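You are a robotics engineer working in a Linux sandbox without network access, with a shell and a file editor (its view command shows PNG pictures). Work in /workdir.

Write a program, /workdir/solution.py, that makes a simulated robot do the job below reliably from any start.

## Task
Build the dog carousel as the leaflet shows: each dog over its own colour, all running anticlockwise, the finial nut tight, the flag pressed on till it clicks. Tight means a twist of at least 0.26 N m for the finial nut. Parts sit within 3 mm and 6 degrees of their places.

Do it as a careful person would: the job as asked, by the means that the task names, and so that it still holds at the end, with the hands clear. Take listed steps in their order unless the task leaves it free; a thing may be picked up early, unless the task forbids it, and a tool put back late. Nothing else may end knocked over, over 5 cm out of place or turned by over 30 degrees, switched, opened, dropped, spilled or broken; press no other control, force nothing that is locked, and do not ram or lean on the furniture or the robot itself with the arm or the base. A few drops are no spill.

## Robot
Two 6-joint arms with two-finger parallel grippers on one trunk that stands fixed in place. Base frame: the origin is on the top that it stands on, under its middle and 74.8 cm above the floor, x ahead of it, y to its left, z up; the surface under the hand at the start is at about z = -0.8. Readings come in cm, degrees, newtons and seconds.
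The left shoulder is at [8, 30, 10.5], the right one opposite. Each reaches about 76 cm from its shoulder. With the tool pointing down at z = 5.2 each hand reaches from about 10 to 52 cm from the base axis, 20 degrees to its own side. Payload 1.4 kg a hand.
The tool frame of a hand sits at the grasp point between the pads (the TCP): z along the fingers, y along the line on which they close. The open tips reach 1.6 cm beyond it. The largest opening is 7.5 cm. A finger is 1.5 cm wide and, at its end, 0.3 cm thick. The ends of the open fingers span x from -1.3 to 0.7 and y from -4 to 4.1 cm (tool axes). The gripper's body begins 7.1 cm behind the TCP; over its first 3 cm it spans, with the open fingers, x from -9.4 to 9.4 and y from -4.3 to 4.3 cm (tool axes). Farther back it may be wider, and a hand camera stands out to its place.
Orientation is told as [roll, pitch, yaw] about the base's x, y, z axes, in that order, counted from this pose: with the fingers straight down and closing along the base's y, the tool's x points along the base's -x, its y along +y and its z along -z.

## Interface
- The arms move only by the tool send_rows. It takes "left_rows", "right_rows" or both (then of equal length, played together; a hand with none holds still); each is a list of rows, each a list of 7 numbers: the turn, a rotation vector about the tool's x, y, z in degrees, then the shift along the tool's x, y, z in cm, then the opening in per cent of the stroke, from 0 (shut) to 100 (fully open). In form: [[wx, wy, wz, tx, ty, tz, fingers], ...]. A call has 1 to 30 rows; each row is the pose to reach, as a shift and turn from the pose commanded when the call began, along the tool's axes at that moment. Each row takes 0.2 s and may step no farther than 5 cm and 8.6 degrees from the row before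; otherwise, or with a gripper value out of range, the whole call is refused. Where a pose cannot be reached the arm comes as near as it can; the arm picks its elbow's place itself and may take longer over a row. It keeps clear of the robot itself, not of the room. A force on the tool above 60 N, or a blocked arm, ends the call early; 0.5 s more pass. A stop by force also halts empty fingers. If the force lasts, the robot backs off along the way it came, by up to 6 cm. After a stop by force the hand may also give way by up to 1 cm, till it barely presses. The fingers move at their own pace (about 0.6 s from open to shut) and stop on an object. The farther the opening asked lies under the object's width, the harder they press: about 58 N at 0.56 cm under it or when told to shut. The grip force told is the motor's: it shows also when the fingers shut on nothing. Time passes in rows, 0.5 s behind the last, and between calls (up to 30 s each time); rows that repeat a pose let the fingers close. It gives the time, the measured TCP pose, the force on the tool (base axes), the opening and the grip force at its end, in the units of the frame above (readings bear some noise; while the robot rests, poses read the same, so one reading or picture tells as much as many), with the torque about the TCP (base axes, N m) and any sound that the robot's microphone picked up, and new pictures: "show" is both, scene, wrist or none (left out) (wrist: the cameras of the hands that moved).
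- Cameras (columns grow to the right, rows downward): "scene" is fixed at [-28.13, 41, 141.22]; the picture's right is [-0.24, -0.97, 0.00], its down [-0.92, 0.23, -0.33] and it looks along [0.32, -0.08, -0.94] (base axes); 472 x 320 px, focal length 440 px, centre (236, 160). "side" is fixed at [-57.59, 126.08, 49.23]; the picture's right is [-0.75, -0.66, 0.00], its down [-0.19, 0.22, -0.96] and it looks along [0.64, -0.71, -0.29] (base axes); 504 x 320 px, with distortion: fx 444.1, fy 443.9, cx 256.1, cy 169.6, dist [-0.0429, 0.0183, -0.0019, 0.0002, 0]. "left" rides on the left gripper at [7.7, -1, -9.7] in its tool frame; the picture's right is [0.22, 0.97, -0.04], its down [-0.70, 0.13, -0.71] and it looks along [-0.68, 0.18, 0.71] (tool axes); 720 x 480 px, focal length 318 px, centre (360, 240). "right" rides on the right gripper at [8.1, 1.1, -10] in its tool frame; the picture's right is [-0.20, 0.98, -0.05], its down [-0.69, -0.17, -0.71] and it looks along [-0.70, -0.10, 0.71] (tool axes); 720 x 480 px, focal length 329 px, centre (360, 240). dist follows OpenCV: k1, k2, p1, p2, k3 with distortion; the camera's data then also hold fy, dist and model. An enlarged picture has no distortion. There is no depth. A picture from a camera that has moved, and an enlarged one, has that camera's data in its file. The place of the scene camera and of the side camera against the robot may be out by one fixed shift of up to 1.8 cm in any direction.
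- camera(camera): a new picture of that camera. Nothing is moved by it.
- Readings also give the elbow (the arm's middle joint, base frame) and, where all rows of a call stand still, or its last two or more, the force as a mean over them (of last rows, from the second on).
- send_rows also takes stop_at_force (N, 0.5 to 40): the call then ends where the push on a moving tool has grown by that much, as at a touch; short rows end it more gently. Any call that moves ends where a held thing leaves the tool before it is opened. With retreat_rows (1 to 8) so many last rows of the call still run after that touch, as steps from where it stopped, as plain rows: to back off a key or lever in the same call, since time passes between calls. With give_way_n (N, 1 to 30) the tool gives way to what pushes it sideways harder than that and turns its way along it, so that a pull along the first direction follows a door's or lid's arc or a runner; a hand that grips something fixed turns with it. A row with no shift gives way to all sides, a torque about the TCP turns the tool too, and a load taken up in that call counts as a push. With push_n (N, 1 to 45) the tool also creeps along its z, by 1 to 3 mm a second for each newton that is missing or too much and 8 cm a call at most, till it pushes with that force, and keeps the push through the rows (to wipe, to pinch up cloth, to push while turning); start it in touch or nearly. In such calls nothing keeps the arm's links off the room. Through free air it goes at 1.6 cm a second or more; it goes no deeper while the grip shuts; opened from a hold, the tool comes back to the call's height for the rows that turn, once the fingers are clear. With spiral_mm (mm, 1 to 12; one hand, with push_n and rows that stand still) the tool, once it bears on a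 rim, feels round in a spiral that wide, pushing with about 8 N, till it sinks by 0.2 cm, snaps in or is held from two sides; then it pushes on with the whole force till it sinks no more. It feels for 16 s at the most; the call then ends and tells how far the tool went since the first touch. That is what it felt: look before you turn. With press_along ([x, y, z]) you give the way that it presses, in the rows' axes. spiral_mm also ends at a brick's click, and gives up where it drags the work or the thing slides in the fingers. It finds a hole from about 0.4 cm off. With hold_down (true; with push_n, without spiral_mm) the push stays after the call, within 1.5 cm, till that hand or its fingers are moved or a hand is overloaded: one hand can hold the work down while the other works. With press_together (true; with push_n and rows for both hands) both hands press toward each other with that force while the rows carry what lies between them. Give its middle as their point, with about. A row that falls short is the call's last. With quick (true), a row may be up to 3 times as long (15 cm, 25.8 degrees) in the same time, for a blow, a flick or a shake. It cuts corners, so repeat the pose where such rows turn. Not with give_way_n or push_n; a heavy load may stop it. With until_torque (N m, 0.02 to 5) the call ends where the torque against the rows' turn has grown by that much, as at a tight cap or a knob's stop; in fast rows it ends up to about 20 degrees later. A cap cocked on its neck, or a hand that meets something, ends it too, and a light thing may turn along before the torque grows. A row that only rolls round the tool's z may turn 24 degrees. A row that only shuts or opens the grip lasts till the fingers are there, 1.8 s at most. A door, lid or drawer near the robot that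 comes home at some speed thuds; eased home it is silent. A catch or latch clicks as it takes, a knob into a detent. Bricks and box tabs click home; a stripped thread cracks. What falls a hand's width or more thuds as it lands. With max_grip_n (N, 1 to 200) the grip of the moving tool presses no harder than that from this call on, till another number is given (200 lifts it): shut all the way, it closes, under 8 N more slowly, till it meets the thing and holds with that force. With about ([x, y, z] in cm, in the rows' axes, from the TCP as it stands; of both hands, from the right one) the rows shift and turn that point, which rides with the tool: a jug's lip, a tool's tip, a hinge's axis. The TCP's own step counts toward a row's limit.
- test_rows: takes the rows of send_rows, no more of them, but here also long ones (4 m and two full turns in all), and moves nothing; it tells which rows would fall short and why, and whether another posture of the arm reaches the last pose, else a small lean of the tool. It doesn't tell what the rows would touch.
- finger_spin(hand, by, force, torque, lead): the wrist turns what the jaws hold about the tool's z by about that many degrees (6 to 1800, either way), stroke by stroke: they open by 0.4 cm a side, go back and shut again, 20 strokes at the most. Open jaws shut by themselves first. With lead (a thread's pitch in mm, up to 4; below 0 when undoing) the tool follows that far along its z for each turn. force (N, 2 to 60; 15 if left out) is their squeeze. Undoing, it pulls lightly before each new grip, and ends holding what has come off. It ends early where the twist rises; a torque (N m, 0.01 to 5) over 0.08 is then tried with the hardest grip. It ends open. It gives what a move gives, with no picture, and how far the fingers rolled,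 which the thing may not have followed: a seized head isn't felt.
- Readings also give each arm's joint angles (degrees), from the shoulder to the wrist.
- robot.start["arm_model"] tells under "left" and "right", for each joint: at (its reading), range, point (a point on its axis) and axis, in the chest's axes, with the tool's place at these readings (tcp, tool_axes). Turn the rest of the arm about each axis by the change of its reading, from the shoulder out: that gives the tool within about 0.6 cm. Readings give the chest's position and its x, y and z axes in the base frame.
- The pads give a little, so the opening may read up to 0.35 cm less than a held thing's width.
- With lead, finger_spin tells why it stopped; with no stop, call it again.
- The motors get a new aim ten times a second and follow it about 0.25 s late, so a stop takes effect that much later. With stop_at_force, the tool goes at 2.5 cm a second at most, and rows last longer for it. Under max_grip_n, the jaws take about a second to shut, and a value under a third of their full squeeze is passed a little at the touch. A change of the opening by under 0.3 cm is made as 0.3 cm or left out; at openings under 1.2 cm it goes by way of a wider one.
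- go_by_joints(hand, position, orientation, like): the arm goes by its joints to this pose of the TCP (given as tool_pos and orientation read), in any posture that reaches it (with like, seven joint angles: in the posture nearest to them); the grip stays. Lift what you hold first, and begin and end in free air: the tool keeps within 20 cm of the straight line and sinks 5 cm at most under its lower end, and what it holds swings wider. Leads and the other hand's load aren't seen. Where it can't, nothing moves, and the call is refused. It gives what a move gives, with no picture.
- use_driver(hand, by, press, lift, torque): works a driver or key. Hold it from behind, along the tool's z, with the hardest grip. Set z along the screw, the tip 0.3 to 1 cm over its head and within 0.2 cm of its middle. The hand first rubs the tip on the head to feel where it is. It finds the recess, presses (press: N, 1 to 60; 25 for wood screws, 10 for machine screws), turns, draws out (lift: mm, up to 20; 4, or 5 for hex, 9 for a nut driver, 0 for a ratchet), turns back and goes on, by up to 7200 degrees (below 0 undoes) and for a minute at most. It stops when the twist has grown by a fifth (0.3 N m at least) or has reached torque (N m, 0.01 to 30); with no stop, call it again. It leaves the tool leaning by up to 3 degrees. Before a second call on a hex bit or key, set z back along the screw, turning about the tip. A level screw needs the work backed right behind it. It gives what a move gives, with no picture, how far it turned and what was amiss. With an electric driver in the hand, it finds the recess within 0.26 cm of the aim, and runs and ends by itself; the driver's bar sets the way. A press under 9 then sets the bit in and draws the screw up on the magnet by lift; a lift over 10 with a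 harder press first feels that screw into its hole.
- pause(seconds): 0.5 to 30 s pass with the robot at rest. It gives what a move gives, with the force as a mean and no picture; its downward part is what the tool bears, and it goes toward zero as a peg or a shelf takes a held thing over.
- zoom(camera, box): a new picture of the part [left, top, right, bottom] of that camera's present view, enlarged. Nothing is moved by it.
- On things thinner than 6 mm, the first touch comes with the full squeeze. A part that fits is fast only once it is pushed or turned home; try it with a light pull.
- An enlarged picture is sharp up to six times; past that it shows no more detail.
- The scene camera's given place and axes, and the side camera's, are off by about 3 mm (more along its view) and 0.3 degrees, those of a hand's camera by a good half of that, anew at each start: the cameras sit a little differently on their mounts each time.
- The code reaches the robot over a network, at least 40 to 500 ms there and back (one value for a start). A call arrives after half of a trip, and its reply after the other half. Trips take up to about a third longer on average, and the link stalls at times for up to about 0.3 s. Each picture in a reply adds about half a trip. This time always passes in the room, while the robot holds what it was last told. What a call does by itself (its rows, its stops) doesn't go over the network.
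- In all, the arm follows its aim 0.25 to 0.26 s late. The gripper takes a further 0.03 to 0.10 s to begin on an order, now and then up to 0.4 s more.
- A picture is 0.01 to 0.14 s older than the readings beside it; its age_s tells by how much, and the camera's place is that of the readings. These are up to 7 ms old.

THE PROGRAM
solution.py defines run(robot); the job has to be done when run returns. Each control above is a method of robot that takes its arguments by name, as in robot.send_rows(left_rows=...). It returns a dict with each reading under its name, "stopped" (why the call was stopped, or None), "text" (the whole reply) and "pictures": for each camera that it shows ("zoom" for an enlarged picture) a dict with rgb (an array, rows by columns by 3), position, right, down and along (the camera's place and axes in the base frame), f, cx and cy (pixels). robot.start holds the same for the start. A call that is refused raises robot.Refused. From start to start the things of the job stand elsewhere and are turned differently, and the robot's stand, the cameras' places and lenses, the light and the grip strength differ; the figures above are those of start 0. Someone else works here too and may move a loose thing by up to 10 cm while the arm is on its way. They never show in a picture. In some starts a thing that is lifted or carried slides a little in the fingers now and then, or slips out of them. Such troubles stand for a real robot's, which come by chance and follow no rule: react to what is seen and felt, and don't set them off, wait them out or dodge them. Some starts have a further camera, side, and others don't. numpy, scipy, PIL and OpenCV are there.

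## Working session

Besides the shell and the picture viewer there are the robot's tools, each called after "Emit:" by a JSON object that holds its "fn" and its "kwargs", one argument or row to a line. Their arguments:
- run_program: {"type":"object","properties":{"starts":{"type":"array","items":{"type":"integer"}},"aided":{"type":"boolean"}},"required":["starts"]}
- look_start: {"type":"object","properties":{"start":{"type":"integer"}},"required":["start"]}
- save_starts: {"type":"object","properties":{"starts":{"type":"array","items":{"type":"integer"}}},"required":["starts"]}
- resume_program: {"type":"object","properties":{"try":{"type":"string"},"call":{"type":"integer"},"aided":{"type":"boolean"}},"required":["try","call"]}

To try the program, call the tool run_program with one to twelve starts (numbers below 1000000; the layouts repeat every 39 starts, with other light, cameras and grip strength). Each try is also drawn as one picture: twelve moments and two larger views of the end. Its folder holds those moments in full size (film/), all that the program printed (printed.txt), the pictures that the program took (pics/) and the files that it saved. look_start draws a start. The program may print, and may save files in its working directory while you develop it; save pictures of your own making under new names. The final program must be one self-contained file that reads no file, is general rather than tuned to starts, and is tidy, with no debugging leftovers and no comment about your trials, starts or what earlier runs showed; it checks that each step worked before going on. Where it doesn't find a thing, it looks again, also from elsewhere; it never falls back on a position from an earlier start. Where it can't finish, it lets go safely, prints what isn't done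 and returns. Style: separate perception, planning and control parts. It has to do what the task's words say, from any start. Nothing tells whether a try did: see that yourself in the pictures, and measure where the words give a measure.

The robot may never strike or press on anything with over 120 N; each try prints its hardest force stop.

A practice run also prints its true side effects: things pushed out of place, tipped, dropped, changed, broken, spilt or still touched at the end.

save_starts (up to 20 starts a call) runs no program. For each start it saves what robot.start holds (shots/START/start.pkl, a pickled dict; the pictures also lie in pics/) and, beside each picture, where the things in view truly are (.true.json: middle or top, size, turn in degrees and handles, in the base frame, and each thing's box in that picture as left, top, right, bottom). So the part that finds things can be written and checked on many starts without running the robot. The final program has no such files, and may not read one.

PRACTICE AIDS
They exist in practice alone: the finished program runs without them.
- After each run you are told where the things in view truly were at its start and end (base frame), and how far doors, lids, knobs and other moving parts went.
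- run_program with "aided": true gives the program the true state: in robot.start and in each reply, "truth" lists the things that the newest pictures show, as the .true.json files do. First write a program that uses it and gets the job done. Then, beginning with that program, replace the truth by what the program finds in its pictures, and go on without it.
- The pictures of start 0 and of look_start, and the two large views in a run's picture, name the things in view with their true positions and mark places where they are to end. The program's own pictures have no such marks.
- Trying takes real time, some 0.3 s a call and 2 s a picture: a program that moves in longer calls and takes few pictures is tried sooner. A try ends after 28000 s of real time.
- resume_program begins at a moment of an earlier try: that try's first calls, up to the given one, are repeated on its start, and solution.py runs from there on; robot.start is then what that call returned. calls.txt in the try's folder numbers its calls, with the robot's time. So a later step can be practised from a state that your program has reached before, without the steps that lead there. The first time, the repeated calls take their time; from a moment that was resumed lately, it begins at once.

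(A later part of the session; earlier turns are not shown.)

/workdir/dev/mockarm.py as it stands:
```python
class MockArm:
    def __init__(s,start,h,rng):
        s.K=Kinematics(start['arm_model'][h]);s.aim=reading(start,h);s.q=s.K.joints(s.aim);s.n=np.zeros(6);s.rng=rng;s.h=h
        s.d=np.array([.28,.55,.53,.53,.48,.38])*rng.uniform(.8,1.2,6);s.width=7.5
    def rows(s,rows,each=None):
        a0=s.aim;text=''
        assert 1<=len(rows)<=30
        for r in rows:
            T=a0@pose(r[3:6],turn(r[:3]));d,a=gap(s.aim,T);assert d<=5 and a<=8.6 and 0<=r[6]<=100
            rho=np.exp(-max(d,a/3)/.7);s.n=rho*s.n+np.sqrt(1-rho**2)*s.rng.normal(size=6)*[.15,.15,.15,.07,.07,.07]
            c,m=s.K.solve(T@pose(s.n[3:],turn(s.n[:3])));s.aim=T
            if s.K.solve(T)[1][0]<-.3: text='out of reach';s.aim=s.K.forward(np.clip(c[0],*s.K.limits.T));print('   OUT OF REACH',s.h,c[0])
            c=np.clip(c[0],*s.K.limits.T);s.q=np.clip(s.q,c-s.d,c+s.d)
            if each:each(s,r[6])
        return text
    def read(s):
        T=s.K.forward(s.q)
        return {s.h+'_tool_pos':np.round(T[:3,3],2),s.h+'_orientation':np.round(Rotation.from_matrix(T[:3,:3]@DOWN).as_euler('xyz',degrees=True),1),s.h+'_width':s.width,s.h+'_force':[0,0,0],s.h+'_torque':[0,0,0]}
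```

View /workdir/runs/042_start38/film.png

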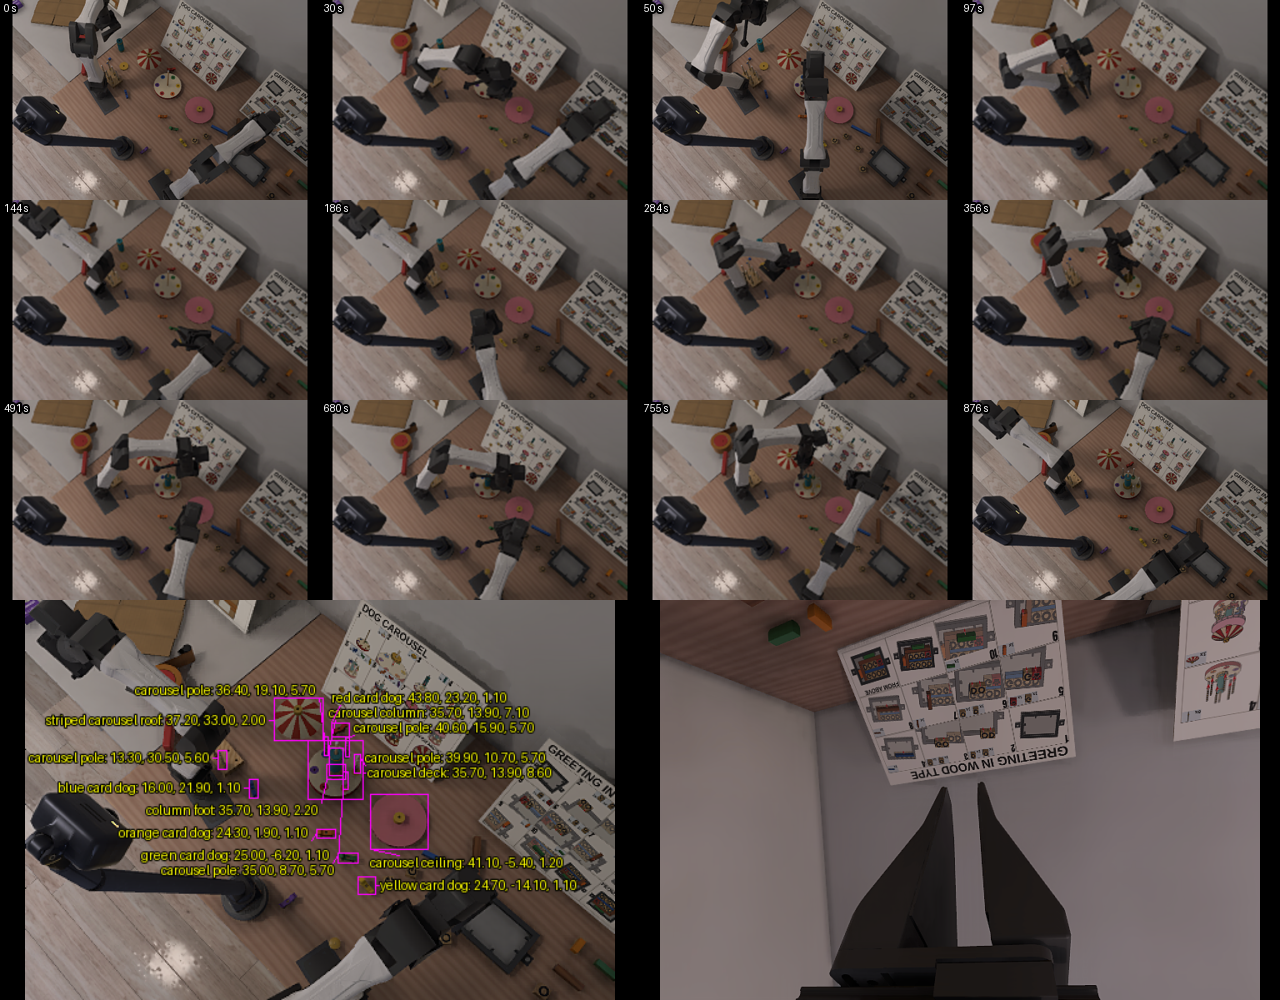

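```bash
cd /workdir && ls && wc -l src/*.py && ls runs | tail -15 && ls runs/042_start38 | head -50 && cat dev/why.py && cat dev/ld.py && free -m
```

```text
dev
exp
m
pics
runs
shots
solution.py
src
start0
v
   188 src/a_geom.py
   216 src/b_shapes.py
   378 src/c_fit.py
   257 src/c_search.py
   372 src/c_vision.py
   265 src/d_space.py
   142 src/e_world.py
   338 src/f_plan.py
    79 src/g_views.py
   192 src/m_arm.py
   123 src/n_mover.py
   151 src/o_scout.py
   419 src/p_build.py
  3120 total
037_start33
038_start33
039_start33
040_start33
041_start33
042_start140
042_start158
042_start35
042_start36
042_start37
042_start38
042_start40
042_start52
042_start66
042_start78
calls.pkl
calls.txt
film.png
log.txt
moves.txt
o0041_layout.jpg
o0043_cal_0.jpg
o0045_cal_0.jpg
o0048_cal_0.jpg
o0050_cal_0.jpg
o0053_cal_0.jpg
o0055_cal_0.jpg
o0057_cal_0.jpg
o0059_cal_0.jpg
o0061_cal_0.jpg
o0063_cal_0.jpg
o0065_cal_0.jpg
o0069_cal_0.jpg
o0071_cal_0.jpg
o0074_cal_0.jpg
o0076_cal_0.jpg
o0078_cal_0.jpg
o0080_cal_0.jpg
o0082_cal_0.jpg
o0084_cal_0.jpg
o0086_cal_0.jpg
o0088_cal_0.jpg
o0090_cal_0.jpg
o0092_ins_pole_0.jpg
o0092_ins_pole_1.jpg
o0092_ins_pole_2.jpg
o0092_ref_blue_0.jpg
o0092_ref_blue_1.jpg
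o0092_ref_blue_2.jpg
o0092_ref_ceiling_0.jpg
o0092_ref_ceiling_1.jpg
o0092_ref_ceiling_2.jpg
o0092_ref_column_0.jpg
o0092_ref_column_1.jpg
o0092_ref_column_2.jpg
o0092_ref_deck_0.jpg
o0092_ref_deck_1.jpg
o0092_ref_deck_2.jpg
o0092_ref_foot_0.jpg
o0092_ref_foot_1.jpg
o0092_ref_foot_2.jpg
o0092_ref_green_0.jpg
o0092_ref_green_1.jpg
o0092_ref_green_2.jpg
o0092_ref_nut_0.jpg
exec(open('/workdir/dev/ld.py').read())
def why(B,part,swing=0.0,force=0.0,top=6):
    P,world=B.planner,B.world;frame=part.where();own=blocks_of(part.kind,frame,world.scale)
    pinches=ASTRIDE if force and part.kind=='flag' else PINCHES[part.kind]
    for arm in B.arms:
        R=[]
        for tools,width,dis in grips(part.kind,frame,world.scale,pinches):
            stages=[tools,backed(tools,APPROACH),shifted(tools,LIFT*UP)]+clockwise(tools,frame[:3,3],np.linspace(0,swing,int(swing/30)+1) if force else [])
            st=np.array([strain(arm.kinematics,s,force*(k>2)) for k,s in enumerate(stages)]);wide=min(width+OPEN_BY,STROKE);sp=P.space(arm,wide,part,below=1.0)
            Q,M=arm.kinematics.solve(tools);Mm=np.min([arm.kinematics.solve(s)[1] for s in stages],0)
            o1=Space(arm.body,own,world.table,wide).gaps(Q,.5);o2=Space(arm.body,own,-np.inf,width).gaps(Q,.5);g=np.min([sp.gaps(arm.kinematics.solve(s)[0],1.5) for s in stages],0)
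            for k in range(len(tools)):
                bad=np.isinf(st[:,k]).sum()*.3+max(2.5-Mm[k],0)*.1+max(.03-o1[k,[0]+list(range(2,o1.shape[1]))].min(),0)+max(-.2-o2[k,2:].min(),0)+max(.25-g[k].min(),0)
                R.append((bad,f"  bad {bad:.2f} w{width:.1f} lean{angle_between(tools[k,:3,2],-UP):.0f} q{Q[k].round()} m{Mm[k]:.0f} st{st[:,k].round(1)} own{o1[k,2:].min():.2f},{o2[k,2:].min():.2f} self{g[k,1]:.2f} blk{g[k,2:].min():.2f}@{g[k,2:].argmin()}"))
        print(arm.name,part.kind,at(frame));[print(r[1]) for r in sorted(R)[:top]]
exec(open('/workdir/dev/lib.py').read().replace("exec(open('/workdir/exp/base.py').read().replace('def run(','def xrun('))","import pickle,time;DOWN=POINTING_DOWN"))
OUT='/tmp/x/';exec(compile(open('/workdir/exp/dbg.py').read(),'/workdir/exp/dbg.py','exec'))
class _R: start=None;Refused=Exception
TAP=Tap(_R);TAP.f=sys.stdout
def load(f):
    global BUILDER
    o=undump(open(glob.glob(f)[0],'rb').read());BUILDER=o[0] if isinstance(o,tuple) else o;return o
import json
def repic(d,n,B):
    """the hand picture of call n, with the arms set as they were"""
    L=pickle.load(open(d+'/calls.pkl','rb'))
    for k,name,kw,r in L:
        if k>=n: break
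        for A in B.arms:
            if A.name+'_rows' in kw: A._read(r)
    P=[c[0] for c in L if c[1] in('camera','zoom')];f=sorted(glob.glob(d+'/pics/*.png'),key=lambda f:int(f.split('/')[-1].split('_')[0]))[P.index(n)-len(P)];data=json.load(open(f[:-4]+'.json'));data['rgb']=cv2.imread(f)[...,::-1]
    class R:
        def camera(s,camera):return {'pictures':{camera:data}}
    B.eyes.robot=R();return B.eyes.hand(B.arms[kw['camera']=='right'])
               total        used        free      shared  buff/cache   available
Mem:            3983         412        1371          13        2488        3571
Swap:              0           0           0
```

```bash
cd /workdir && cat src/f_plan.py
```

```text
# ======================================================================================
# Planning: how to take a part and where to bring it
# ======================================================================================

PAD = np.array([-0.2, 0.0, 1.1])
FINGER_TIPS = np.array([[0.45, 0, FINGER_END], [-0.75, 0, FINGER_END]])
PINCHES = {  # axis of the part along which the fingers close, the point between them, width, cost
    "foot": [(1, (0, 0, 0.5), 2 * FOOT_RADIUS, 0)],
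    "column": [(1, (0, 0, z), 2 * COLUMN_RADIUS, cost) for z, cost in ((5.5, 0), (7.8, 0.5))],
    "pole": [(1, (0, 0, z), 2 * POLE_RADIUS, cost) for z, cost in ((8.2, 0), (10.2, 0.4))],
    "ceiling": [(1, (0, 0, CEILING_TOP + 0.85), 2 * KNOB_RADIUS, 0)],
    "roof": [(1, (0, 0, HUB_BOTTOM + 0.7), 2 * HUB_RADIUS, 0)],
    "nut": [(1, (0, 0, 0.8), 2 * NUT_RADIUS, 0)],
    "flag": [(1, (0, 0, 0.95), 2 * CAP_RADIUS, 0)],
    **dict.fromkeys(DOGS, [(1, (0, 0, 1.3), 2 * DOG_HALF, 0), (1, (0.9, 0, 1.3), 2 * DOG_HALF, 0.5),
                           (1, (-0.9, 0, 1.3), 2 * DOG_HALF, 0.5), (0, (-0.08, 0, 1.1), 3.4, 2.0),
                           (0, (0.17, 0, 2.2), 4.88, 2.5)]),
}
ASTRIDE = [(1, (0, 0, CAP_HEIGHT + 1.2), 1.2, 0)]  # the fingers at both sides of the flag's staff and pennant
OPEN_BY, LOOSEN_BY = 1.7, 0.9
APPROACH, LIFT, HOVER = 4.0, 3.5, 1.8
FIRST_TURN = 75.0
DOG_ENDS = [(-1.4, 1.45), (1.85, 2.5)]  # x and z of the places on rump and head where a fingertip may push
STAND_OFF, SHOVE = 0.5, 5
DARING = 2.0
LEANINGS = np.array([pose(rotation=turn(lean * heading(side)) @ turn(yaw * UP) @ POINTING_DOWN)
                     for lean in (8, 20, 35, 50, 65) for side in range(0, 360, 30) for yaw in range(0, 360, 30)])


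@dataclass
class Move:
    """An arm takes a part at tool, has it at hold in the tool, and lets it go at a height of drop over target.

    With a push, the fingers stay shut and go on from tool by that much.
    """
    arm: object
    tool: np.ndarray
    hold: np.ndarray
    width: float
    cost: float = 0.0
    target: np.ndarray = None
    drop: float = 0.0
    final: bool = True
    push: np.ndarray = None


def cheapest(moves):
    return min(moves, key=lambda move: move.cost, default=None)


def likenesses(kind, frame):
    """The poses that stand for the same place of a part."""
    if kind in DOGS:
        return [frame]
    if abs(frame[2, 2]) > 0.95:
        return [frame @ spin(angle) for angle in range(0, 360, 15)]
    return [frame @ spin(bearing(frame[2, :2]))]


def grips(kind, frame, scale, pinches):
    """The ways to hold a part: the tool poses that take it so, the width between the fingers, and a cost."""
    floor = place(frame, outline_points(kind) * scale)[:, 2].min()
    frames = np.array(likenesses(kind, frame))
    rolls = (0, -12, 12) if len(frames) == 1 and kind not in DOGS + ("pole",) else (0,)
    for (axis, point, width, cost), roll in itertools.product(pinches, rolls):
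        closing, point = (frames[0] @ spin(roll))[:3, axis], place(frames[0], np.array(point) * scale)
        if abs(closing[2]) > 0.35:
            continue
        lowest = max(floor + 0.12 + abs(closing[2]) * (width + OPEN_BY + 0.5) / 2, point[2] - 0.6)
        for y, lean in itertools.product([closing, -closing][:1 + (len(frames) == 1)], np.arange(-32, 50, 6)):
            x = unit(np.cross(UP, y))
            tool = pose(point, turn(-lean * y) @ np.stack([x, y, np.cross(x, y)], 1)) @ pose(-PAD)
            tool = shifted(tool, UP * max(lowest - place(tool, FINGER_TIPS)[:, 2].min(), 0))
            dislike = (0.03 * abs(lean - 4) if kind == "pole" else 0.012 * abs(lean - 12)) + 0.06 * max(lean - 30, 0)
            yield frames @ inverse(frames[0]) @ tool, width * scale, cost + dislike + 0.15 * abs(roll)


def backed(tool, distance):
    """Tool poses drawn back, mostly along their own axis."""
    return shifted(tool @ pose([0, 0, -0.7 * distance]), 0.35 * distance * UP)


def clockwise(tool, axis, angles):
    """Tool poses turned by each of the angles about the vertical through a point."""
    return [turned_about(tool, axis, -angle * UP) for angle in angles]


def strain(kinematics, tools, force=0.0):
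    """How awkward tool poses are for an arm that presses down with a force; infinite where it cannot take them."""
    joints, margin = kinematics.solve(tools)
    lead = kinematics.lead(joints, PAD, -force * UP) if force else 0 * joints
    margin = np.minimum(margin, kinematics.margin(joints + lead))
    elbow, tilt = joints[:, 2], np.abs(joints[:, 4] - 90)
    cost = (0.1 * np.maximum(8 - margin, 0) + 0.03 * np.maximum(tilt - 25, 0) + 0.004 * np.abs(joints[:, 5])
            + 0.04 * np.maximum(50 - elbow, 0) + 0.04 * np.maximum(elbow - 135, 0)
            + 0.15 * np.maximum(np.abs(lead).max(1) - 16, 0))
    return np.where((margin > 2.5) & (tilt < 62) & (elbow > 28) & (elbow < 158), cost, np.inf)


def cramp(clearance, least=0.25):
    return np.where(clearance > least, 2.0 * np.maximum(1.3 - clearance, 0) ** 2, np.inf)


def aversion(part, arm, tools):
    """The cost of tool poses for being like those in which the arm has failed with the part."""
    times = sum(np.exp(-((tools - failed) ** 2 * [4, 4, 4, 0.02]).sum((1, 2))) for other, failed in part.failures if other is arm)
    return np.where(times < 2.8, 1.5 * times, np.inf)


class Planner:
    """Plans the moves of the parts. With daring, a hand may come that much nearer to the robot than is usual."""

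    def __init__(self, world, arms, daring=0.0):
        self.world, self.arms, self.daring = world, arms, daring

    def stands(self):
        """The robot's own fixed parts, and a fence on its right, where the cameras show too little."""
        bases = [pose(arm.kinematics.base * [1, 1, 0] + self.world.table * UP) for arm in self.arms]
        middle = shifted(blend(*bases, 0.5), [-6, 0, 0])
        return ([Block.post(middle, 6.5, 0, 4), Block(shifted(middle, [-16, 0, 0]), [19, 5, 100]),
                 Block(pose([30, -70, 0]), [60, 20, 90])]
                + [Block(base, [5.9 - self.daring, 11.6, 2.4]) for base in bases]
                + [Block.post(base, 6.0, 0, 11) for base in bases])

    def space(self, arm, width, without=None, load=None, more=(), below=0.0):
        roots = [Block.post(pose(other.kinematics.base), 5.5 + ARM_GAP, 0, 20) for other in self.arms if other is not arm]
        blocks = self.stands() + roots + self.world.blocks(without) + list(more)
        return Space(arm.body, blocks, self.world.table - below, min(width, STROKE), load, 4.5 - self.daring)

    def nearest(self, frame):
        """The arms, the one nearer to a place first."""
        return sorted(self.arms, key=lambda arm: norm(frame[:3, 3] - arm.kinematics.base))

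    def next_part(self):
        """The part that is due. Of the poles the handiest goes first, into the farthest socket."""
        world = self.world
        part = next((part for part in world.parts if not part.done), None)
        if part is None or part.kind != "pole" or not world.deck.known():
            return part
        poles = [pole for pole in world.all("pole") if not pole.done]
        part = next((pole for pole in poles if pole.parent is not world.rack or not pole.known()), None) or min(
            poles, key=lambda pole: min((move.cost for move in self.takings(pole, pole.where())), default=np.inf))
        if part.parent is not world.deck:
            base = self.nearest(world.deck.where())[0].kinematics.base
            part.socket = max(set(range(len(DOGS))) - {pole.socket for pole in world.built("pole")},
                              key=lambda socket: norm(world.seat(Part("pole", socket=socket))[:3, 3] - base))
        return part

    def when_due(self, part):
        return Planner(self.world.foreseen(part), self.arms)

    def endangered(self):
        """The loose parts that a hand can take now, but not when the carousel beside them has grown."""
        world = self.world
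        for part in world.parts:
            if part.parent is None and part.known() and world.deck.known() and gap(part.frame, world.deck.frame)[0] < 18:
                if not self.when_due(part).takings(part, part.frame) and self.pickings(part):
                    yield part

    def takings(self, part, frame, swing=0.0, force=0.0):
        """For each arm and grip the best way to take the part from a pose, the cheapest first.

        With swing and force the part is then to be turned clockwise and pressed down.
        """
        world, moves = self.world, []
        own = blocks_of(part.kind, frame, world.scale)
        pinches = ASTRIDE if force and part.kind == "flag" else PINCHES[part.kind]
        for (tools, width, dislike), arm in itertools.product(grips(part.kind, frame, world.scale, pinches), self.arms):
            stages = [tools, backed(tools, APPROACH), shifted(tools, LIFT * UP)]
            work = clockwise(tools, frame[:3, 3], np.linspace(0, swing, int(swing / 30) + 1) if force else [])
            cost = np.max([strain(arm.kinematics, stage) for stage in stages]
                          + [strain(arm.kinematics, stage, force) for stage in work], 0)
            able, wide = np.flatnonzero(np.isfinite(cost)), min(width + OPEN_BY, STROKE)
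            able = able[Space(arm.body, own, world.table, wide).tool_clearance(tools[able], 0.1) > 0.03]
            able = able[Space(arm.body, own, -np.inf, width).tool_clearance(tools[able], 0.1) > -0.2]
            if not len(able):
                continue
            space = self.space(arm, wide, part, below=1.0)
            room = np.min([space.tool_clearance(stage[able], 1.3) for stage in stages + work + [backed(tools, 2)]], 0)
            mess = Space(arm.body, world.clutter, -np.inf, wide).tool_clearance(tools[able], 1.0)
            cost = cost[able] + cramp(room) + 1.5 * (1 - mess) + dislike + aversion(part, arm, tools[able])
            if np.isfinite(cost.min()):
                tool = tools[able[cost.argmin()]]
                moves.append(Move(arm, tool, inverse(tool) @ frame, width, float(cost.min())))
        return sorted(moves, key=lambda move: move.cost)

    def pickings(self, part):
        """The ways to take a part from where it is; daring ones if there are no others."""
        return self.takings(part, part.where()) or Planner(self.world, self.arms, DARING).takings(part, part.where())

    def turning(self, part, swings, force):
        """The move that takes a seated part so as to press it down and turn it far, and the swing of that turn."""
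        ways = [(move, swing) for swing in swings for move in self.takings(part, part.where(), swing, force)]
        return min(ways, key=lambda way: way[0].cost - way[1] / 50, default=(None, 0))

    def seating(self, part, move):
        """The move completed by the best way down to the part's seat, or None."""
        arm, seat, stroke = move.arm, self.world.seat(part), self.world.stroke(part.kind)
        heights = np.linspace(stroke + HOVER, 0, int((stroke + HOVER) / 0.7) + 2)
        targets = np.array(likenesses(part.kind, seat))
        tools = targets @ inverse(move.hold)
        cost = np.maximum(*(strain(arm.kinematics, shifted(tools, h * UP)) for h in (max(heights[0], 4.0), stroke / 2)))
        cost += aversion(part, arm, tools)
        if part.kind == "nut":
            cost += strain(arm.kinematics, *clockwise(tools, seat[:3, 3], [FIRST_TURN]))
        ignored = part
        if part.kind == "flag":
            ignored, = self.world.built("nut")
            nut = Space(arm.body, blocks_of("nut", ignored.where(), self.world.scale), -np.inf, move.width)
            cost[nut.tool_clearance(shifted(tools, 0.5 * bool(part.holder()) * UP), 0.2) < 0.1] = np.inf
        best, space = None, self.space(arm, move.width + LOOSEN_BY, ignored)
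        for k in np.argsort(cost)[:8]:
            if cost[k] + move.cost >= (best.cost if best else np.inf):
                break
            room = np.minimum.accumulate(space.tool_clearance([shifted(tools[k], h * UP) for h in heights], 1.3))
            total = move.cost + cost[k] + cramp(room, 0.3) + (0.35 if part.kind in DOGS else 0.12) * heights
            total[heights > max(stroke - 2.5, 0)] = np.inf
            if total.min() < (best.cost if best else np.inf):
                best = replace(move, cost=total.min(), target=targets[k], drop=heights[total.argmin()], final=True)
        return best

    def direct(self, part, takings):
        best = None
        for taking in takings:
            if best and taking.cost > best.cost - 0.1 * best.drop:
                break
            move = self.seating(part, taking)
            if move and (best is None or move.cost < best.cost):
                best = move
        return best

    def laying(self, part, move, frame):
        """The move completed by setting the part down on the table, or None."""
        targets = likenesses(part.kind, frame)
        if part.kind in DOGS and abs(move.hold[1, 0]) > 0.7:
            targets = [shifted(frame @ pose(rotation=turn([tilt, 0, 0])), 0.025 * abs(tilt) * UP)
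                       for tilt in (0, -8, 8, -15, 15)]
        elif part.kind not in DOGS and len(targets) == 1:
            targets = [targets[0] @ spin(side - bearing(move.hold[1])) for side in (90, -90)]
        tips = place(inverse(move.hold), FINGER_TIPS)
        targets = np.array([shifted(t, max(self.world.table + 0.1 - place(t, tips)[:, 2].min(), 0) * UP) for t in targets])
        tools = targets @ inverse(move.hold)
        space = self.space(move.arm, move.width + LOOSEN_BY, part, more=self.world.clutter, below=0.3)
        stages = [tools, shifted(tools, (LIFT + 1) * UP)]
        cost = np.max([strain(move.arm.kinematics, t) + cramp(space.tool_clearance(t, 1.3)) for t in stages], 0)
        fall = targets[:, 2, 3] - frame[2, 3]
        cost += np.where(fall < (1.2 if part.holder() else 0.4), 2 * fall, np.inf)
        if np.isfinite(cost.min()):
            return replace(move, cost=move.cost + cost.min(), target=targets[cost.argmin()], drop=0.0, final=False)
        return None

    def free_spots(self, part, count):
        """Separate places for the part among the kit's other parts, the handiest first."""
        world = self.world
        low, high = world.area.min(0), world.area.max(0)
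        spots = np.array([[x, y, world.table + 0.7] for x in np.arange(low[0], high[0], 1.5)
                          for y in np.arange(low[1], high[1], 1.5)
                          if cv2.pointPolygonTest(world.area, (float(x), float(y)), False) > 0])
        room = np.min([block.distance(spots) for block in self.stands() + world.blocks(part) + world.clutter], 0)
        room -= np.linalg.norm(outline_points(part.kind)[:, :2], axis=1).max() * world.scale
        reach = np.linalg.norm(spots - self.nearest(world.deck.where())[0].kinematics.base, axis=1)
        cost = (0.05 * np.linalg.norm(spots - part.where()[:3, 3], axis=1) + 0.2 * np.maximum(np.abs(reach - 32) - 7, 0)
                - 0.5 * np.minimum(room, 4.5) + np.where(room > 0.8, 0, np.inf))
        while count and np.isfinite(cost.min()):
            spot, count = spots[cost.argmin()], count - 1
            cost[np.linalg.norm(spots - spot, axis=1) < 5] = np.inf
            yield pose([*spot[:2], world.table])

    def relay(self, part, takings):
        """A move that sets the part down so that it can be taken to its seat, else stands it up, else puts it back."""
        back = replace(takings[0], target=takings[0].tool @ takings[0].hold, final=False)
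        best, least, tried = back if part.holder() else None, np.inf, 0
        yaw, ways, later = bearing(self.world.seat(part)[:3, 0]), rests(part.kind), self.when_due(part)
        present = int(np.argmax([rest[2, :3] @ part.where()[2, :3] for rest in ways]))
        frames = [spin(yaw + angle) @ scaled(ways[k], self.world.scale) for k in sorted({0, present})
                  for angle in ([0] if is_round(part.kind, ways[k]) else [0, 60, -60, 120, -120, 180])]
        for spot in self.free_spots(part, 10):
            for frame in spot @ frames:
                move = next(filter(None, (self.laying(part, taking, frame) for taking in takings)), None)
                if move:
                    onward = later.direct(part, later.takings(part, frame))
                    cost = move.cost + (onward.cost if onward else 50)
                    best, least = (move, cost) if cost < least else (best, least)
                    tried += 4 if onward else 1
                    if tried >= 12:
                        return best
        return best

    def pushings(self, part, point, push):
        """For each arm the best way to set the shut fingertips before a point of a part and to push it on."""
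        tips = np.vstack([FINGER_TIPS + [0, y, 0] for y in (-0.28, 0.28)]) @ LEANINGS[:, :3, :3].transpose(0, 2, 1)
        tools = LEANINGS.copy()
        tools[:, :3, 3] = point - STAND_OFF * unit(push) - tips[np.arange(len(tips)), (tips @ push).argmax(1)]
        before = [backed(tools, far) for far in (0, 2, APPROACH)]
        stages = before + [shifted(tools, STAND_OFF * unit(push) + share * push) for share in (0.5, 1)]
        for arm in self.arms:
            cost = np.max([strain(arm.kinematics, stage) for stage in stages], 0) + aversion(part, arm, tools)
            own = Space(arm.body, blocks_of(part.kind, part.where(), self.world.scale), self.world.table - 0.25, 0.0)
            able, space = np.flatnonzero(np.isfinite(cost)), self.space(arm, 0.0, part, below=1.0)
            for stage in before:
                able = able[own.tool_clearance(stage[able], STAND_OFF) > STAND_OFF - 0.12]
            cost = cost[able] + cramp(np.min([space.tool_clearance(stage[able], 1.3) for stage in stages], 0))
            if np.isfinite(cost).any():
                tool = tools[able[cost.argmin()]]
                yield Move(arm, tool, inverse(tool) @ part.where(), 0.0, float(cost.min()), push=push)

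    def straightening(self, dog):
        """The push on rump or head that turns a mounted dog towards its right heading, or None."""
        frame, skew, moves = dog.where(), np.radians(np.clip(self.world.skew(dog), -25, 25)), []
        for x, z in DOG_ENDS:
            point = place(frame, np.array([x, np.sign(x * skew) * DOG_HALF, z]) * self.world.scale)
            moves += self.pushings(dog, point, -x * skew * frame[:3, 1])
        return cheapest(moves)

    def shoving(self, part):
        """The push that brings a loose part to where it can be taken, or None."""
        world, frame, moves = self.world, part.where(), []
        edge = place(frame, outline_points(part.kind) * world.scale)
        middle = np.append(place(frame, np.array(PINCHES[part.kind][0][1]) * world.scale)[:2], edge[:, 2].min() + 0.4)
        for way in map(heading, range(0, 360, 30)):
            track = edge + np.arange(3 * SHOVE + 1)[:, None, None] * way
            room = np.min([block.distance(track).min(1) for block in self.stands() + world.blocks(part) + world.clutter], 0)
            stops = [far for far in SHOVE * np.arange(1, 4) if room[:far + 1].min() >= min(room[0] - 0.05, 1.0)]
            onward = [far + move.cost for far in stops for move in self.takings(part, shifted(frame, far * way))]
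            if stops:
                behind = (middle - edge[np.abs((edge - middle) @ np.cross(UP, way)) < 1.0]) @ way
                moves += [replace(move, cost=move.cost + min(onward, default=40) - min(room[SHOVE], 3.0))
                          for move in self.pushings(part, middle - behind.max() * way, SHOVE * way)]
        return cheapest(moves)

    def move(self, part, due, takings=None):
        """The next move of a part towards its seat, or, before it is due, to a better place to wait; or None."""
        takings = takings or self.pickings(part)
        if takings:
            return due and self.direct(part, takings) or self.relay(part, takings)
        return None if part.parent else self.shoving(part)
```

```bash
cd /workdir && ls runs/042_start38 | grep -v '^o' ; ls m | head -30; cat dev/mock.py; cat exp/dbg.py | head -120
```

```text
calls.pkl
calls.txt
film.png
log.txt
moves.txt
printed.txt
solution.py
0
1
11
3
31
4
6
9
exec(open('/workdir/dev/lib.py').read().replace("exec(open('/workdir/exp/base.py').read().replace('def run(','def xrun('))","import pickle,time;DOWN=POINTING_DOWN"));exec(open('/workdir/dev/mockarm.py').read())
import colorsys,shutil
COL=np.array([np.array(colorsys.hsv_to_rgb(h%360/360,s,{'dark':.1,'gilt':.85,'wine':.45,'white':.95,'steel':.7,'cream':.85}.get(n,.7)))*255 for n,(h,t,s) in PAINTS.items()]+[[125,112,66]]);COL[PAINT['stripes']]=COL[0]
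class Mock:
    class Refused(Exception):pass
    def __init__(s,n,seed=0):
        s.rng=rng=np.random.default_rng(seed);st=pickle.load(open(f'/workdir/shots/{n}/start.pkl','rb'));s.st=st
        L=pickle.load(open(f'/workdir/dev/sv{n}.pkl','rb'));s.k=L[0][2];s.z=L[0][1][2,3];s.F=[Figure(k,F,s.k) for k,F,_ in L];s.deck=s.F[0]
        s.A={h:MockArm(st,h,rng) for h in('left','right')};s.hits={}
        for h,a in s.A.items():
            a.T=Kinematics(st['arm_model'][h]);a.T.offsets=rng.normal(size=6)*[.7,.7,.7,3,2,3];a.lens=inverse(reading(st,h))@Picture.told(st['pictures'][h])
            a.true_lens=a.lens@pose(rng.normal(size=3)*.1,turn(rng.normal(size=3)*.1));a.body=Body(a.T,a.lens[:3,3]);a.body.hand=hand_spheres(a.lens[:3,3]);a.held=None
        s.scene=shifted(Picture.told(st['pictures']['scene']),[.7,-.8,-1]);s.start={**st,**s.reply(),'pictures':{c:s.render(c) for c in('scene','left','right')}}
    def reply(s,text='',stopped=None):return {**s.A['left'].read(),**s.A['right'].read(),'stopped':stopped,'text':text}
    def render(s,c,box=None):
        d=dict(s.st['pictures'][c]);H,W=d['rgb'].shape[:2]
        if box is not None:k=W/(box[2]-box[0]);assert box[0]>=-1e-6 and box[1]>=-1e-6 and box[2]<=W+1e-6 and box[3]<=H+1e-6;d.update(f=d['f']*k,cx=(d['cx']-box[0])*k,cy=(d['cy']-box[1])*k)
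        F=s.scene if c=='scene' else s.A[c].T.forward(s.A[c].q)@s.A[c].true_lens;p=Picture(d,Palette(),F);eye=F[:3,3]
        rays=p.rays(np.stack(np.meshgrid(np.arange(W),np.arange(H)),-1));dep=np.full((H,W),np.inf);im=np.zeros((H,W,3),np.float32)+COL[-1]
        g=eye+rays*(s.z-eye[2])/np.minimum(rays[...,2:],-1e-3);D=s.__dict__.setdefault('d0',s.deck.frame[:3,3]);im[(g[...,0]>D[0]+20)&(np.abs(g[...,1]-D[1])<19)]=225
        for f in s.F:
            u,z=p.project(place(f.frame,outline_points(f.kind)*s.k))
            if z.max()<1:continue
            lo,hi=np.clip([u.min(0)-3,u.max(0)+4],0,[W,H]).astype(int);w=np.s_[lo[1]:hi[1],lo[0]:hi[0]]
            if (hi<=lo).any():continue
            t,pa,_=cast([f],eye,rays[w].reshape(-1,3));t=t.reshape(dep[w].shape);m=t<dep[w];dep[w][m]=t[m];im[w][m]=COL[pa.reshape(m.shape)[m]]
        for a in s.A.values():
            (C,),R=a.body.spheres(a.q,a.width);u,z=p.project(C);dd=np.full((H,W),1e9,np.float32)
            for i in np.argsort(-z):
                if z[i]>R[i]+2.5:cv2.circle(dd,tuple(int(v) for v in u[i]),int(R[i]*p.f/z[i]),float(z[i]),-1)
            im[(dd<dep)&(dd<1e8)]=35
        d['rgb']=np.uint8(np.clip(cv2.GaussianBlur(im,(0,0),.8)+2*s.rng.standard_normal(im.shape,np.float32),0,255));return d
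    def camera(s,camera):return {'text':'','stopped':None,'pictures':{camera:s.render(camera)}}
    def zoom(s,camera,box):return {'text':'','stopped':None,'pictures':{'zoom':s.render(camera,box)}}
    def step(s,a,o):
        T=a.T.forward(a.q);want=o*.075
        if a.held:
            a.held.frame=T@a.hold
            if want>a.width+.25:s.fall(a.held);a.held=None
        elif want<a.width and o==0:
            for f in s.F:
                for ax,pt,w,_ in PINCHES.get(f.kind,[]):
                    e=place(inverse(T)@f.frame,np.array(pt)*s.k)-PAD
                    if not a.held and abs(e[1])<(a.width-w*s.k)/2 and norm(e[[0,2]])<.9 and abs(T[:3,1]@f.frame[:3,2])<.4 and(f.kind not in DOGS or abs(T[:3,1]@f.frame[:3,ax])>.9):
                        a.held=f;a.hold=shifted(inverse(T)@f.frame,[0,-e[1],0]);a.width=w*s.k-.1;say('  ## grasp',f.kind,e)
        if not a.held:a.width=want
        (C,),R=a.body.spheres(a.q,a.width);S=np.c_[C,R]
        if (C[:,2]-R).min()<s.z-.15:say('  ## HIT table',(C[:,2]-R).min()-s.z)
        for f in s.F:
            if f is not a.held and np.linalg.norm(C-f.frame[:3,3],axis=1).min()<25:
                d=min((b.distance(C)-R).min() for b in blocks_of(f.kind,f.frame,s.k))
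                if d<-.03 and TAP.n>s.hits.get(f.kind,-9)+5:s.hits[f.kind]=TAP.n;say('  ## HIT',f.kind,f'{d:.2f}')
    def fall(s,f):
        D=s.deck.frame;seats=[D@spin(60*k)@pose([RING*s.k,0,0])@spin(90) for k in range(6)] if f.kind in DOGS+('pole',) else [D]
        S=min(seats,key=lambda S:norm((S-f.frame)[:2,3]));e=norm((S-f.frame)[:2,3]);h=f.frame[2,3]-s.z-LEVELS[f.kind][0]*s.k if f.kind in LEVELS else 0
        say('  ## release',f.kind,f'off {e:.2f} high {h:.2f} tilt {angle_between(f.frame[:3,2],UP):.1f} yaw {wrap(bearing(f.frame[:3,0])-bearing(S[:3,0])):.1f}')
        if e<.6 and f.kind in LEVELS:f.frame=pose([*S[:2,3],s.z+LEVELS[f.kind][0]*s.k],levelled(f.frame,0)[:3,:3])
        else:f.frame=levelled(f.frame,s.z)
    def send_rows(s,left_rows=None,right_rows=None,**k):
        return s.reply(''.join(s.A[h].rows(r,s.step) for h,r in(('left',left_rows),('right',right_rows)) if r))
if __name__=='__main__':
    n=int(sys.argv[1]);OUT=f'/workdir/m/{n}/';shutil.rmtree(OUT,True);os.makedirs(OUT)
    exec(compile(open('/workdir/exp/dbg.py').read(),'/workdir/exp/dbg.py','exec'))
    for f in sys.argv[2:]:exec(compile(open(f).read(),f,'exec'))
    run(Mock(n))


import sys, pickle, time, io, base64, zlib, traceback, os
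np.set_printoptions(precision=2, suppress=True, linewidth=220)
G = globals()
OUT = G.get("OUT", "")


class Tap:
    def __init__(s, robot, n=0):
        s.r, s.n, s.start, s.Refused, s.log, s.t0, s.c0 = robot, n, robot.start, robot.Refused, [], time.time(), time.process_time()
        s.f = open(OUT + "log.txt", "w", 1); s.g = open(OUT + "moves.txt", "w", 1)

    def __getattr__(s, name):
        def call(**kw):
            r = getattr(s.r, name)(**kw); s.n += 1
            s.log.append((s.n, name, kw, {k: v for k, v in r.items() if k not in ("pictures", "scene", "left", "right", "side", "zoom")}))
            extra = [l for l in r["text"].split("\n") if l and not l.startswith(("left_", "right_", "chest", "time_s", "stops so far")) and "f, cx and cy" not in l and "joints allow" not in l]
            if extra and name not in ("camera", "zoom"): say("  >", name, " | ".join(extra)[:300])
            return r
        return call


def say(*a):
    print(f"[{TAP.n} {time.time() - TAP.t0:.0f}s c{time.process_time() - TAP.c0:.0f}]", *a, file=TAP.f)


class Pk(pickle.Pickler):
    def persistent_id(s, o):
        if isinstance(o, Tap): return "TAP"
        if isinstance(o, type) and G.get(o.__name__) is o and o.__module__ == Tap.__module__: return o.__name__


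class Up(pickle.Unpickler):
    def persistent_load(s, k): return G[k]


def dump(o, name):
    b = io.BytesIO(); Pk(b).dump(o); open(OUT + name, "wb").write(zlib.compress(b.getvalue(), 1))


def undump(b): return Up(io.BytesIO(zlib.decompress(b))).load()


def overlay(p, figs, text=""):
    im = np.ascontiguousarray(np.clip(p.rgb[..., ::-1] * 150 / p.level, 0, 255).astype(np.uint8))
    if any(f.fitted for f in figs):
        e = Edges(p, figs)
        if len(e.owner):
            u = p.project(e.points())[0]; m, st = e.search(u, 5)
            for a, b, c in zip(u, m, st):
                cv2.circle(im, tuple(np.round(a * 16).astype(int).tolist()), 16, (0, 255, 0) if abs(b) < 1.8 and c > .2 else (0, 0, 255) if c > .2 else (255, 0, 255), -1, cv2.LINE_AA, 4)
    cv2.putText(im, text, (4, 18), 0, .6, (0, 255, 255), 2)
    return im


def hook(cls, name, before=None, after=None):
    cls = G.get(cls); f = getattr(cls, name, None)
    if f is None: return
    def g(s, *a, **k):
        m = before(s, *a, **k) if before else None
        r = f(s, *a, **k)
        if after: after(s, m, r, *a, **k)
        return r
    setattr(cls, name, g)


LAST = {}
hook("Fit", "refine", after=lambda s, m, r, *a: LAST.update(fit=s))


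def shot(tag):
    fit = LAST["fit"]
    for k, p in enumerate(fit.pictures[:3]):
        cv2.imwrite(f"{OUT}o{TAP.n:04d}_{tag}_{k}.jpg", overlay(p, fit.figures, f"{TAP.n} {tag}"), [1, 88])


def sup(f): return f"{f.found}/{f.expected}"
def at(F): return f"{F[:3, 3]}y{bearing(F[:3, 0]):.0f}" + (f"t{angle_between(F[:3, 2], UP):.1f}" if F[2, 2] < .99999 else "")
def snap(tag): return lambda s, *a, **k: dump((BUILDER, a, k), f"s{TAP.n:04d}_{tag}.pk")
def mv(m): return "None" if m is None else f"{m.arm.name} w{m.width:.1f} lean{angle_between(m.tool[:3, 2], -UP):.0f} q{m.arm.kinematics.joints(m.tool).round()} drop{m.drop:.1f} c{m.cost:.1f} {'' if m.final else 'RELAY ' + at(m.target)}{'' if m.push is None else f'PUSH {m.push}'}"


def _lay(s, m, r, p, hidden):
    say("layout", r, f"scale {s.world.scale:.3f}", "missing", [q.kind for q in s.world.all() if q.frame is None], "deck", at(s.world.deck.where()) if r else "")
    cv2.imwrite(f"{OUT}o{TAP.n:04d}_layout.jpg", overlay(p, list(s.figures({None: []}).values())))
hook("Eyes", "lay_out", after=_lay)
def _cal(s, m, r, c):
    F = LAST["fit"].figures; say("look", c.arm.name, r, sum(f.found for f in F), f"{support_of(F):.2f}", c.arm.joints.round(), c.state[:12], f"{100 * c.state[12]:.2f}%"); shot("cal")
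hook("Eyes", "calibrate", after=_cal)
def _fit(s, m, r, part, guesses, ps, *a):
    F = r[1]; who = sys._getframe(2).f_code.co_name; own = [F[p] for p in [part] + s.world.on(part)]
    msg = f"  {who} {part.kind} {r[0]:.2f} n{sum(f.expected for f in own)} g{len(guesses)} p{len(ps)} d{twist(F[part].now(), moved(part.where(), ps[0].links if who == 'measure' else []))}"
    if who == "measure": msg += f" deck {sup(F[s.world.deck])}{twist(F[s.world.deck].now(), s.world.deck.frame)[2:5]}" + (f" pole {sup(F[s.world.carrier(part.kind)])}" if part.kind in DOGS + ("flag",) else "")
    if who == "inspect" and part.parent is s.world.deck: msg += f" seat{twist(F[part].now(), s.world.seat(part))[[2, 5]]}"
    elif ps[0].links: msg += f" hand{ps[0].links[0].value()[3:6]}"
    say(msg); LAST["fit"] = Fit(ps, list(F.values())); shot(who.strip("_")[:3] + "_" + part.kind)
hook("Eyes", "_fit", after=_fit)
hook("Builder", "aim", snap("aim"))
hook("Builder", "sight", snap("sight"))
def _adv(s, part, due):
    say("== ADVANCE", part.kind + " EARLY" * (not due), "held" if part.holder() else part.parent.kind if part.parent else ""); dump(s, f"k{TAP.n:04d}_{part.kind}.pk")
    if G.get("STOP") and STOP(s, part): raise KeyboardInterrupt
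hook("Builder", "advance", _adv)
hook("Builder", "choose", lambda s, part, move: say("plan", part.kind, at(part.where()), mv(move)))
hook("Part", "lose", lambda s: say("!! LOSE", s.kind, sys._getframe(2).f_code.co_name, "sure" if s.sure else ""))
hook("Eyes", "find", lambda s, search: [p for p in s.world.all() if p.frame is None], lambda s, m, r, search: say("  find", *[f"{p.kind} {at(p.where()) if p.known() else None}" for p in m]))
hook("Arm", "press", after=lambda s, m, r, tools, forces, *a, **k: say(f"  press {np.ravel(forces)[-1]:.0f} F{s.force} T{s.torque} err{twist(s.where(), tools[-1])[2:]}", r or ""))
hook("Space", "way_out", after=lambda s, m, r, q, *a: len(r) and say("  out", twist(s.kinematics.forward(r[-1]), s.kinematics.forward(q))[3:], s.clearance(np.vstack([q, r]), 1.5)[[0, -1]]))
hook("Arm", "shut", after=lambda s, m, r, *a: say("  shut", s.width, s.reply.get(s.name + "_grip_force")))
hook("Arm", "lower", lambda s, *a, **k: TAP.n, lambda s, m, r, *a, **k: say(f"  lower {TAP.n - m} calls, short {r:.2f} F{s.force}"))
hook("Mover", "watcher", after=lambda s, m, r, arm, point, *a, **k: say("  watcher", r and (r.joints.round(), (r.where() @ r.lens)[:3, 3] - point)))
hook("Builder", "trim", lambda s: (say("== ADVANCE trim"), dump(s, f"k{TAP.n:04d}_trim.pk")))
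hook("Scout", "audit", after=lambda s, m, r, dogs: say("  audit", *[f"{d.kind} {s.world.skew(d):.1f}" for d in dogs]))
hook("Builder", "recover", lambda s, part: isinstance(sys.exc_info()[1], Trouble) or say("!! TROUBLE EXC", traceback.format_exc()))
hook("Trouble", "__init__", lambda s, *a: say("!! TROUBLE", *a))
hook("Arm", "line", lambda s, tool, *a, **k: LAST.update(line=tool), lambda *a, **k: LAST.update(line=None))
def _send(s, m, r, aims, **k):
    T = LAST.get("line")
    print(TAP.n, s.name[0], len(aims), "at", s.where()[:3, 3], "trail", twist(s.aim, s.reading)[3:], "err", twist(s.where(), T) if T is not None else "", "F", s.force, "T", s.torque, "w", s.width, file=TAP.g)
```

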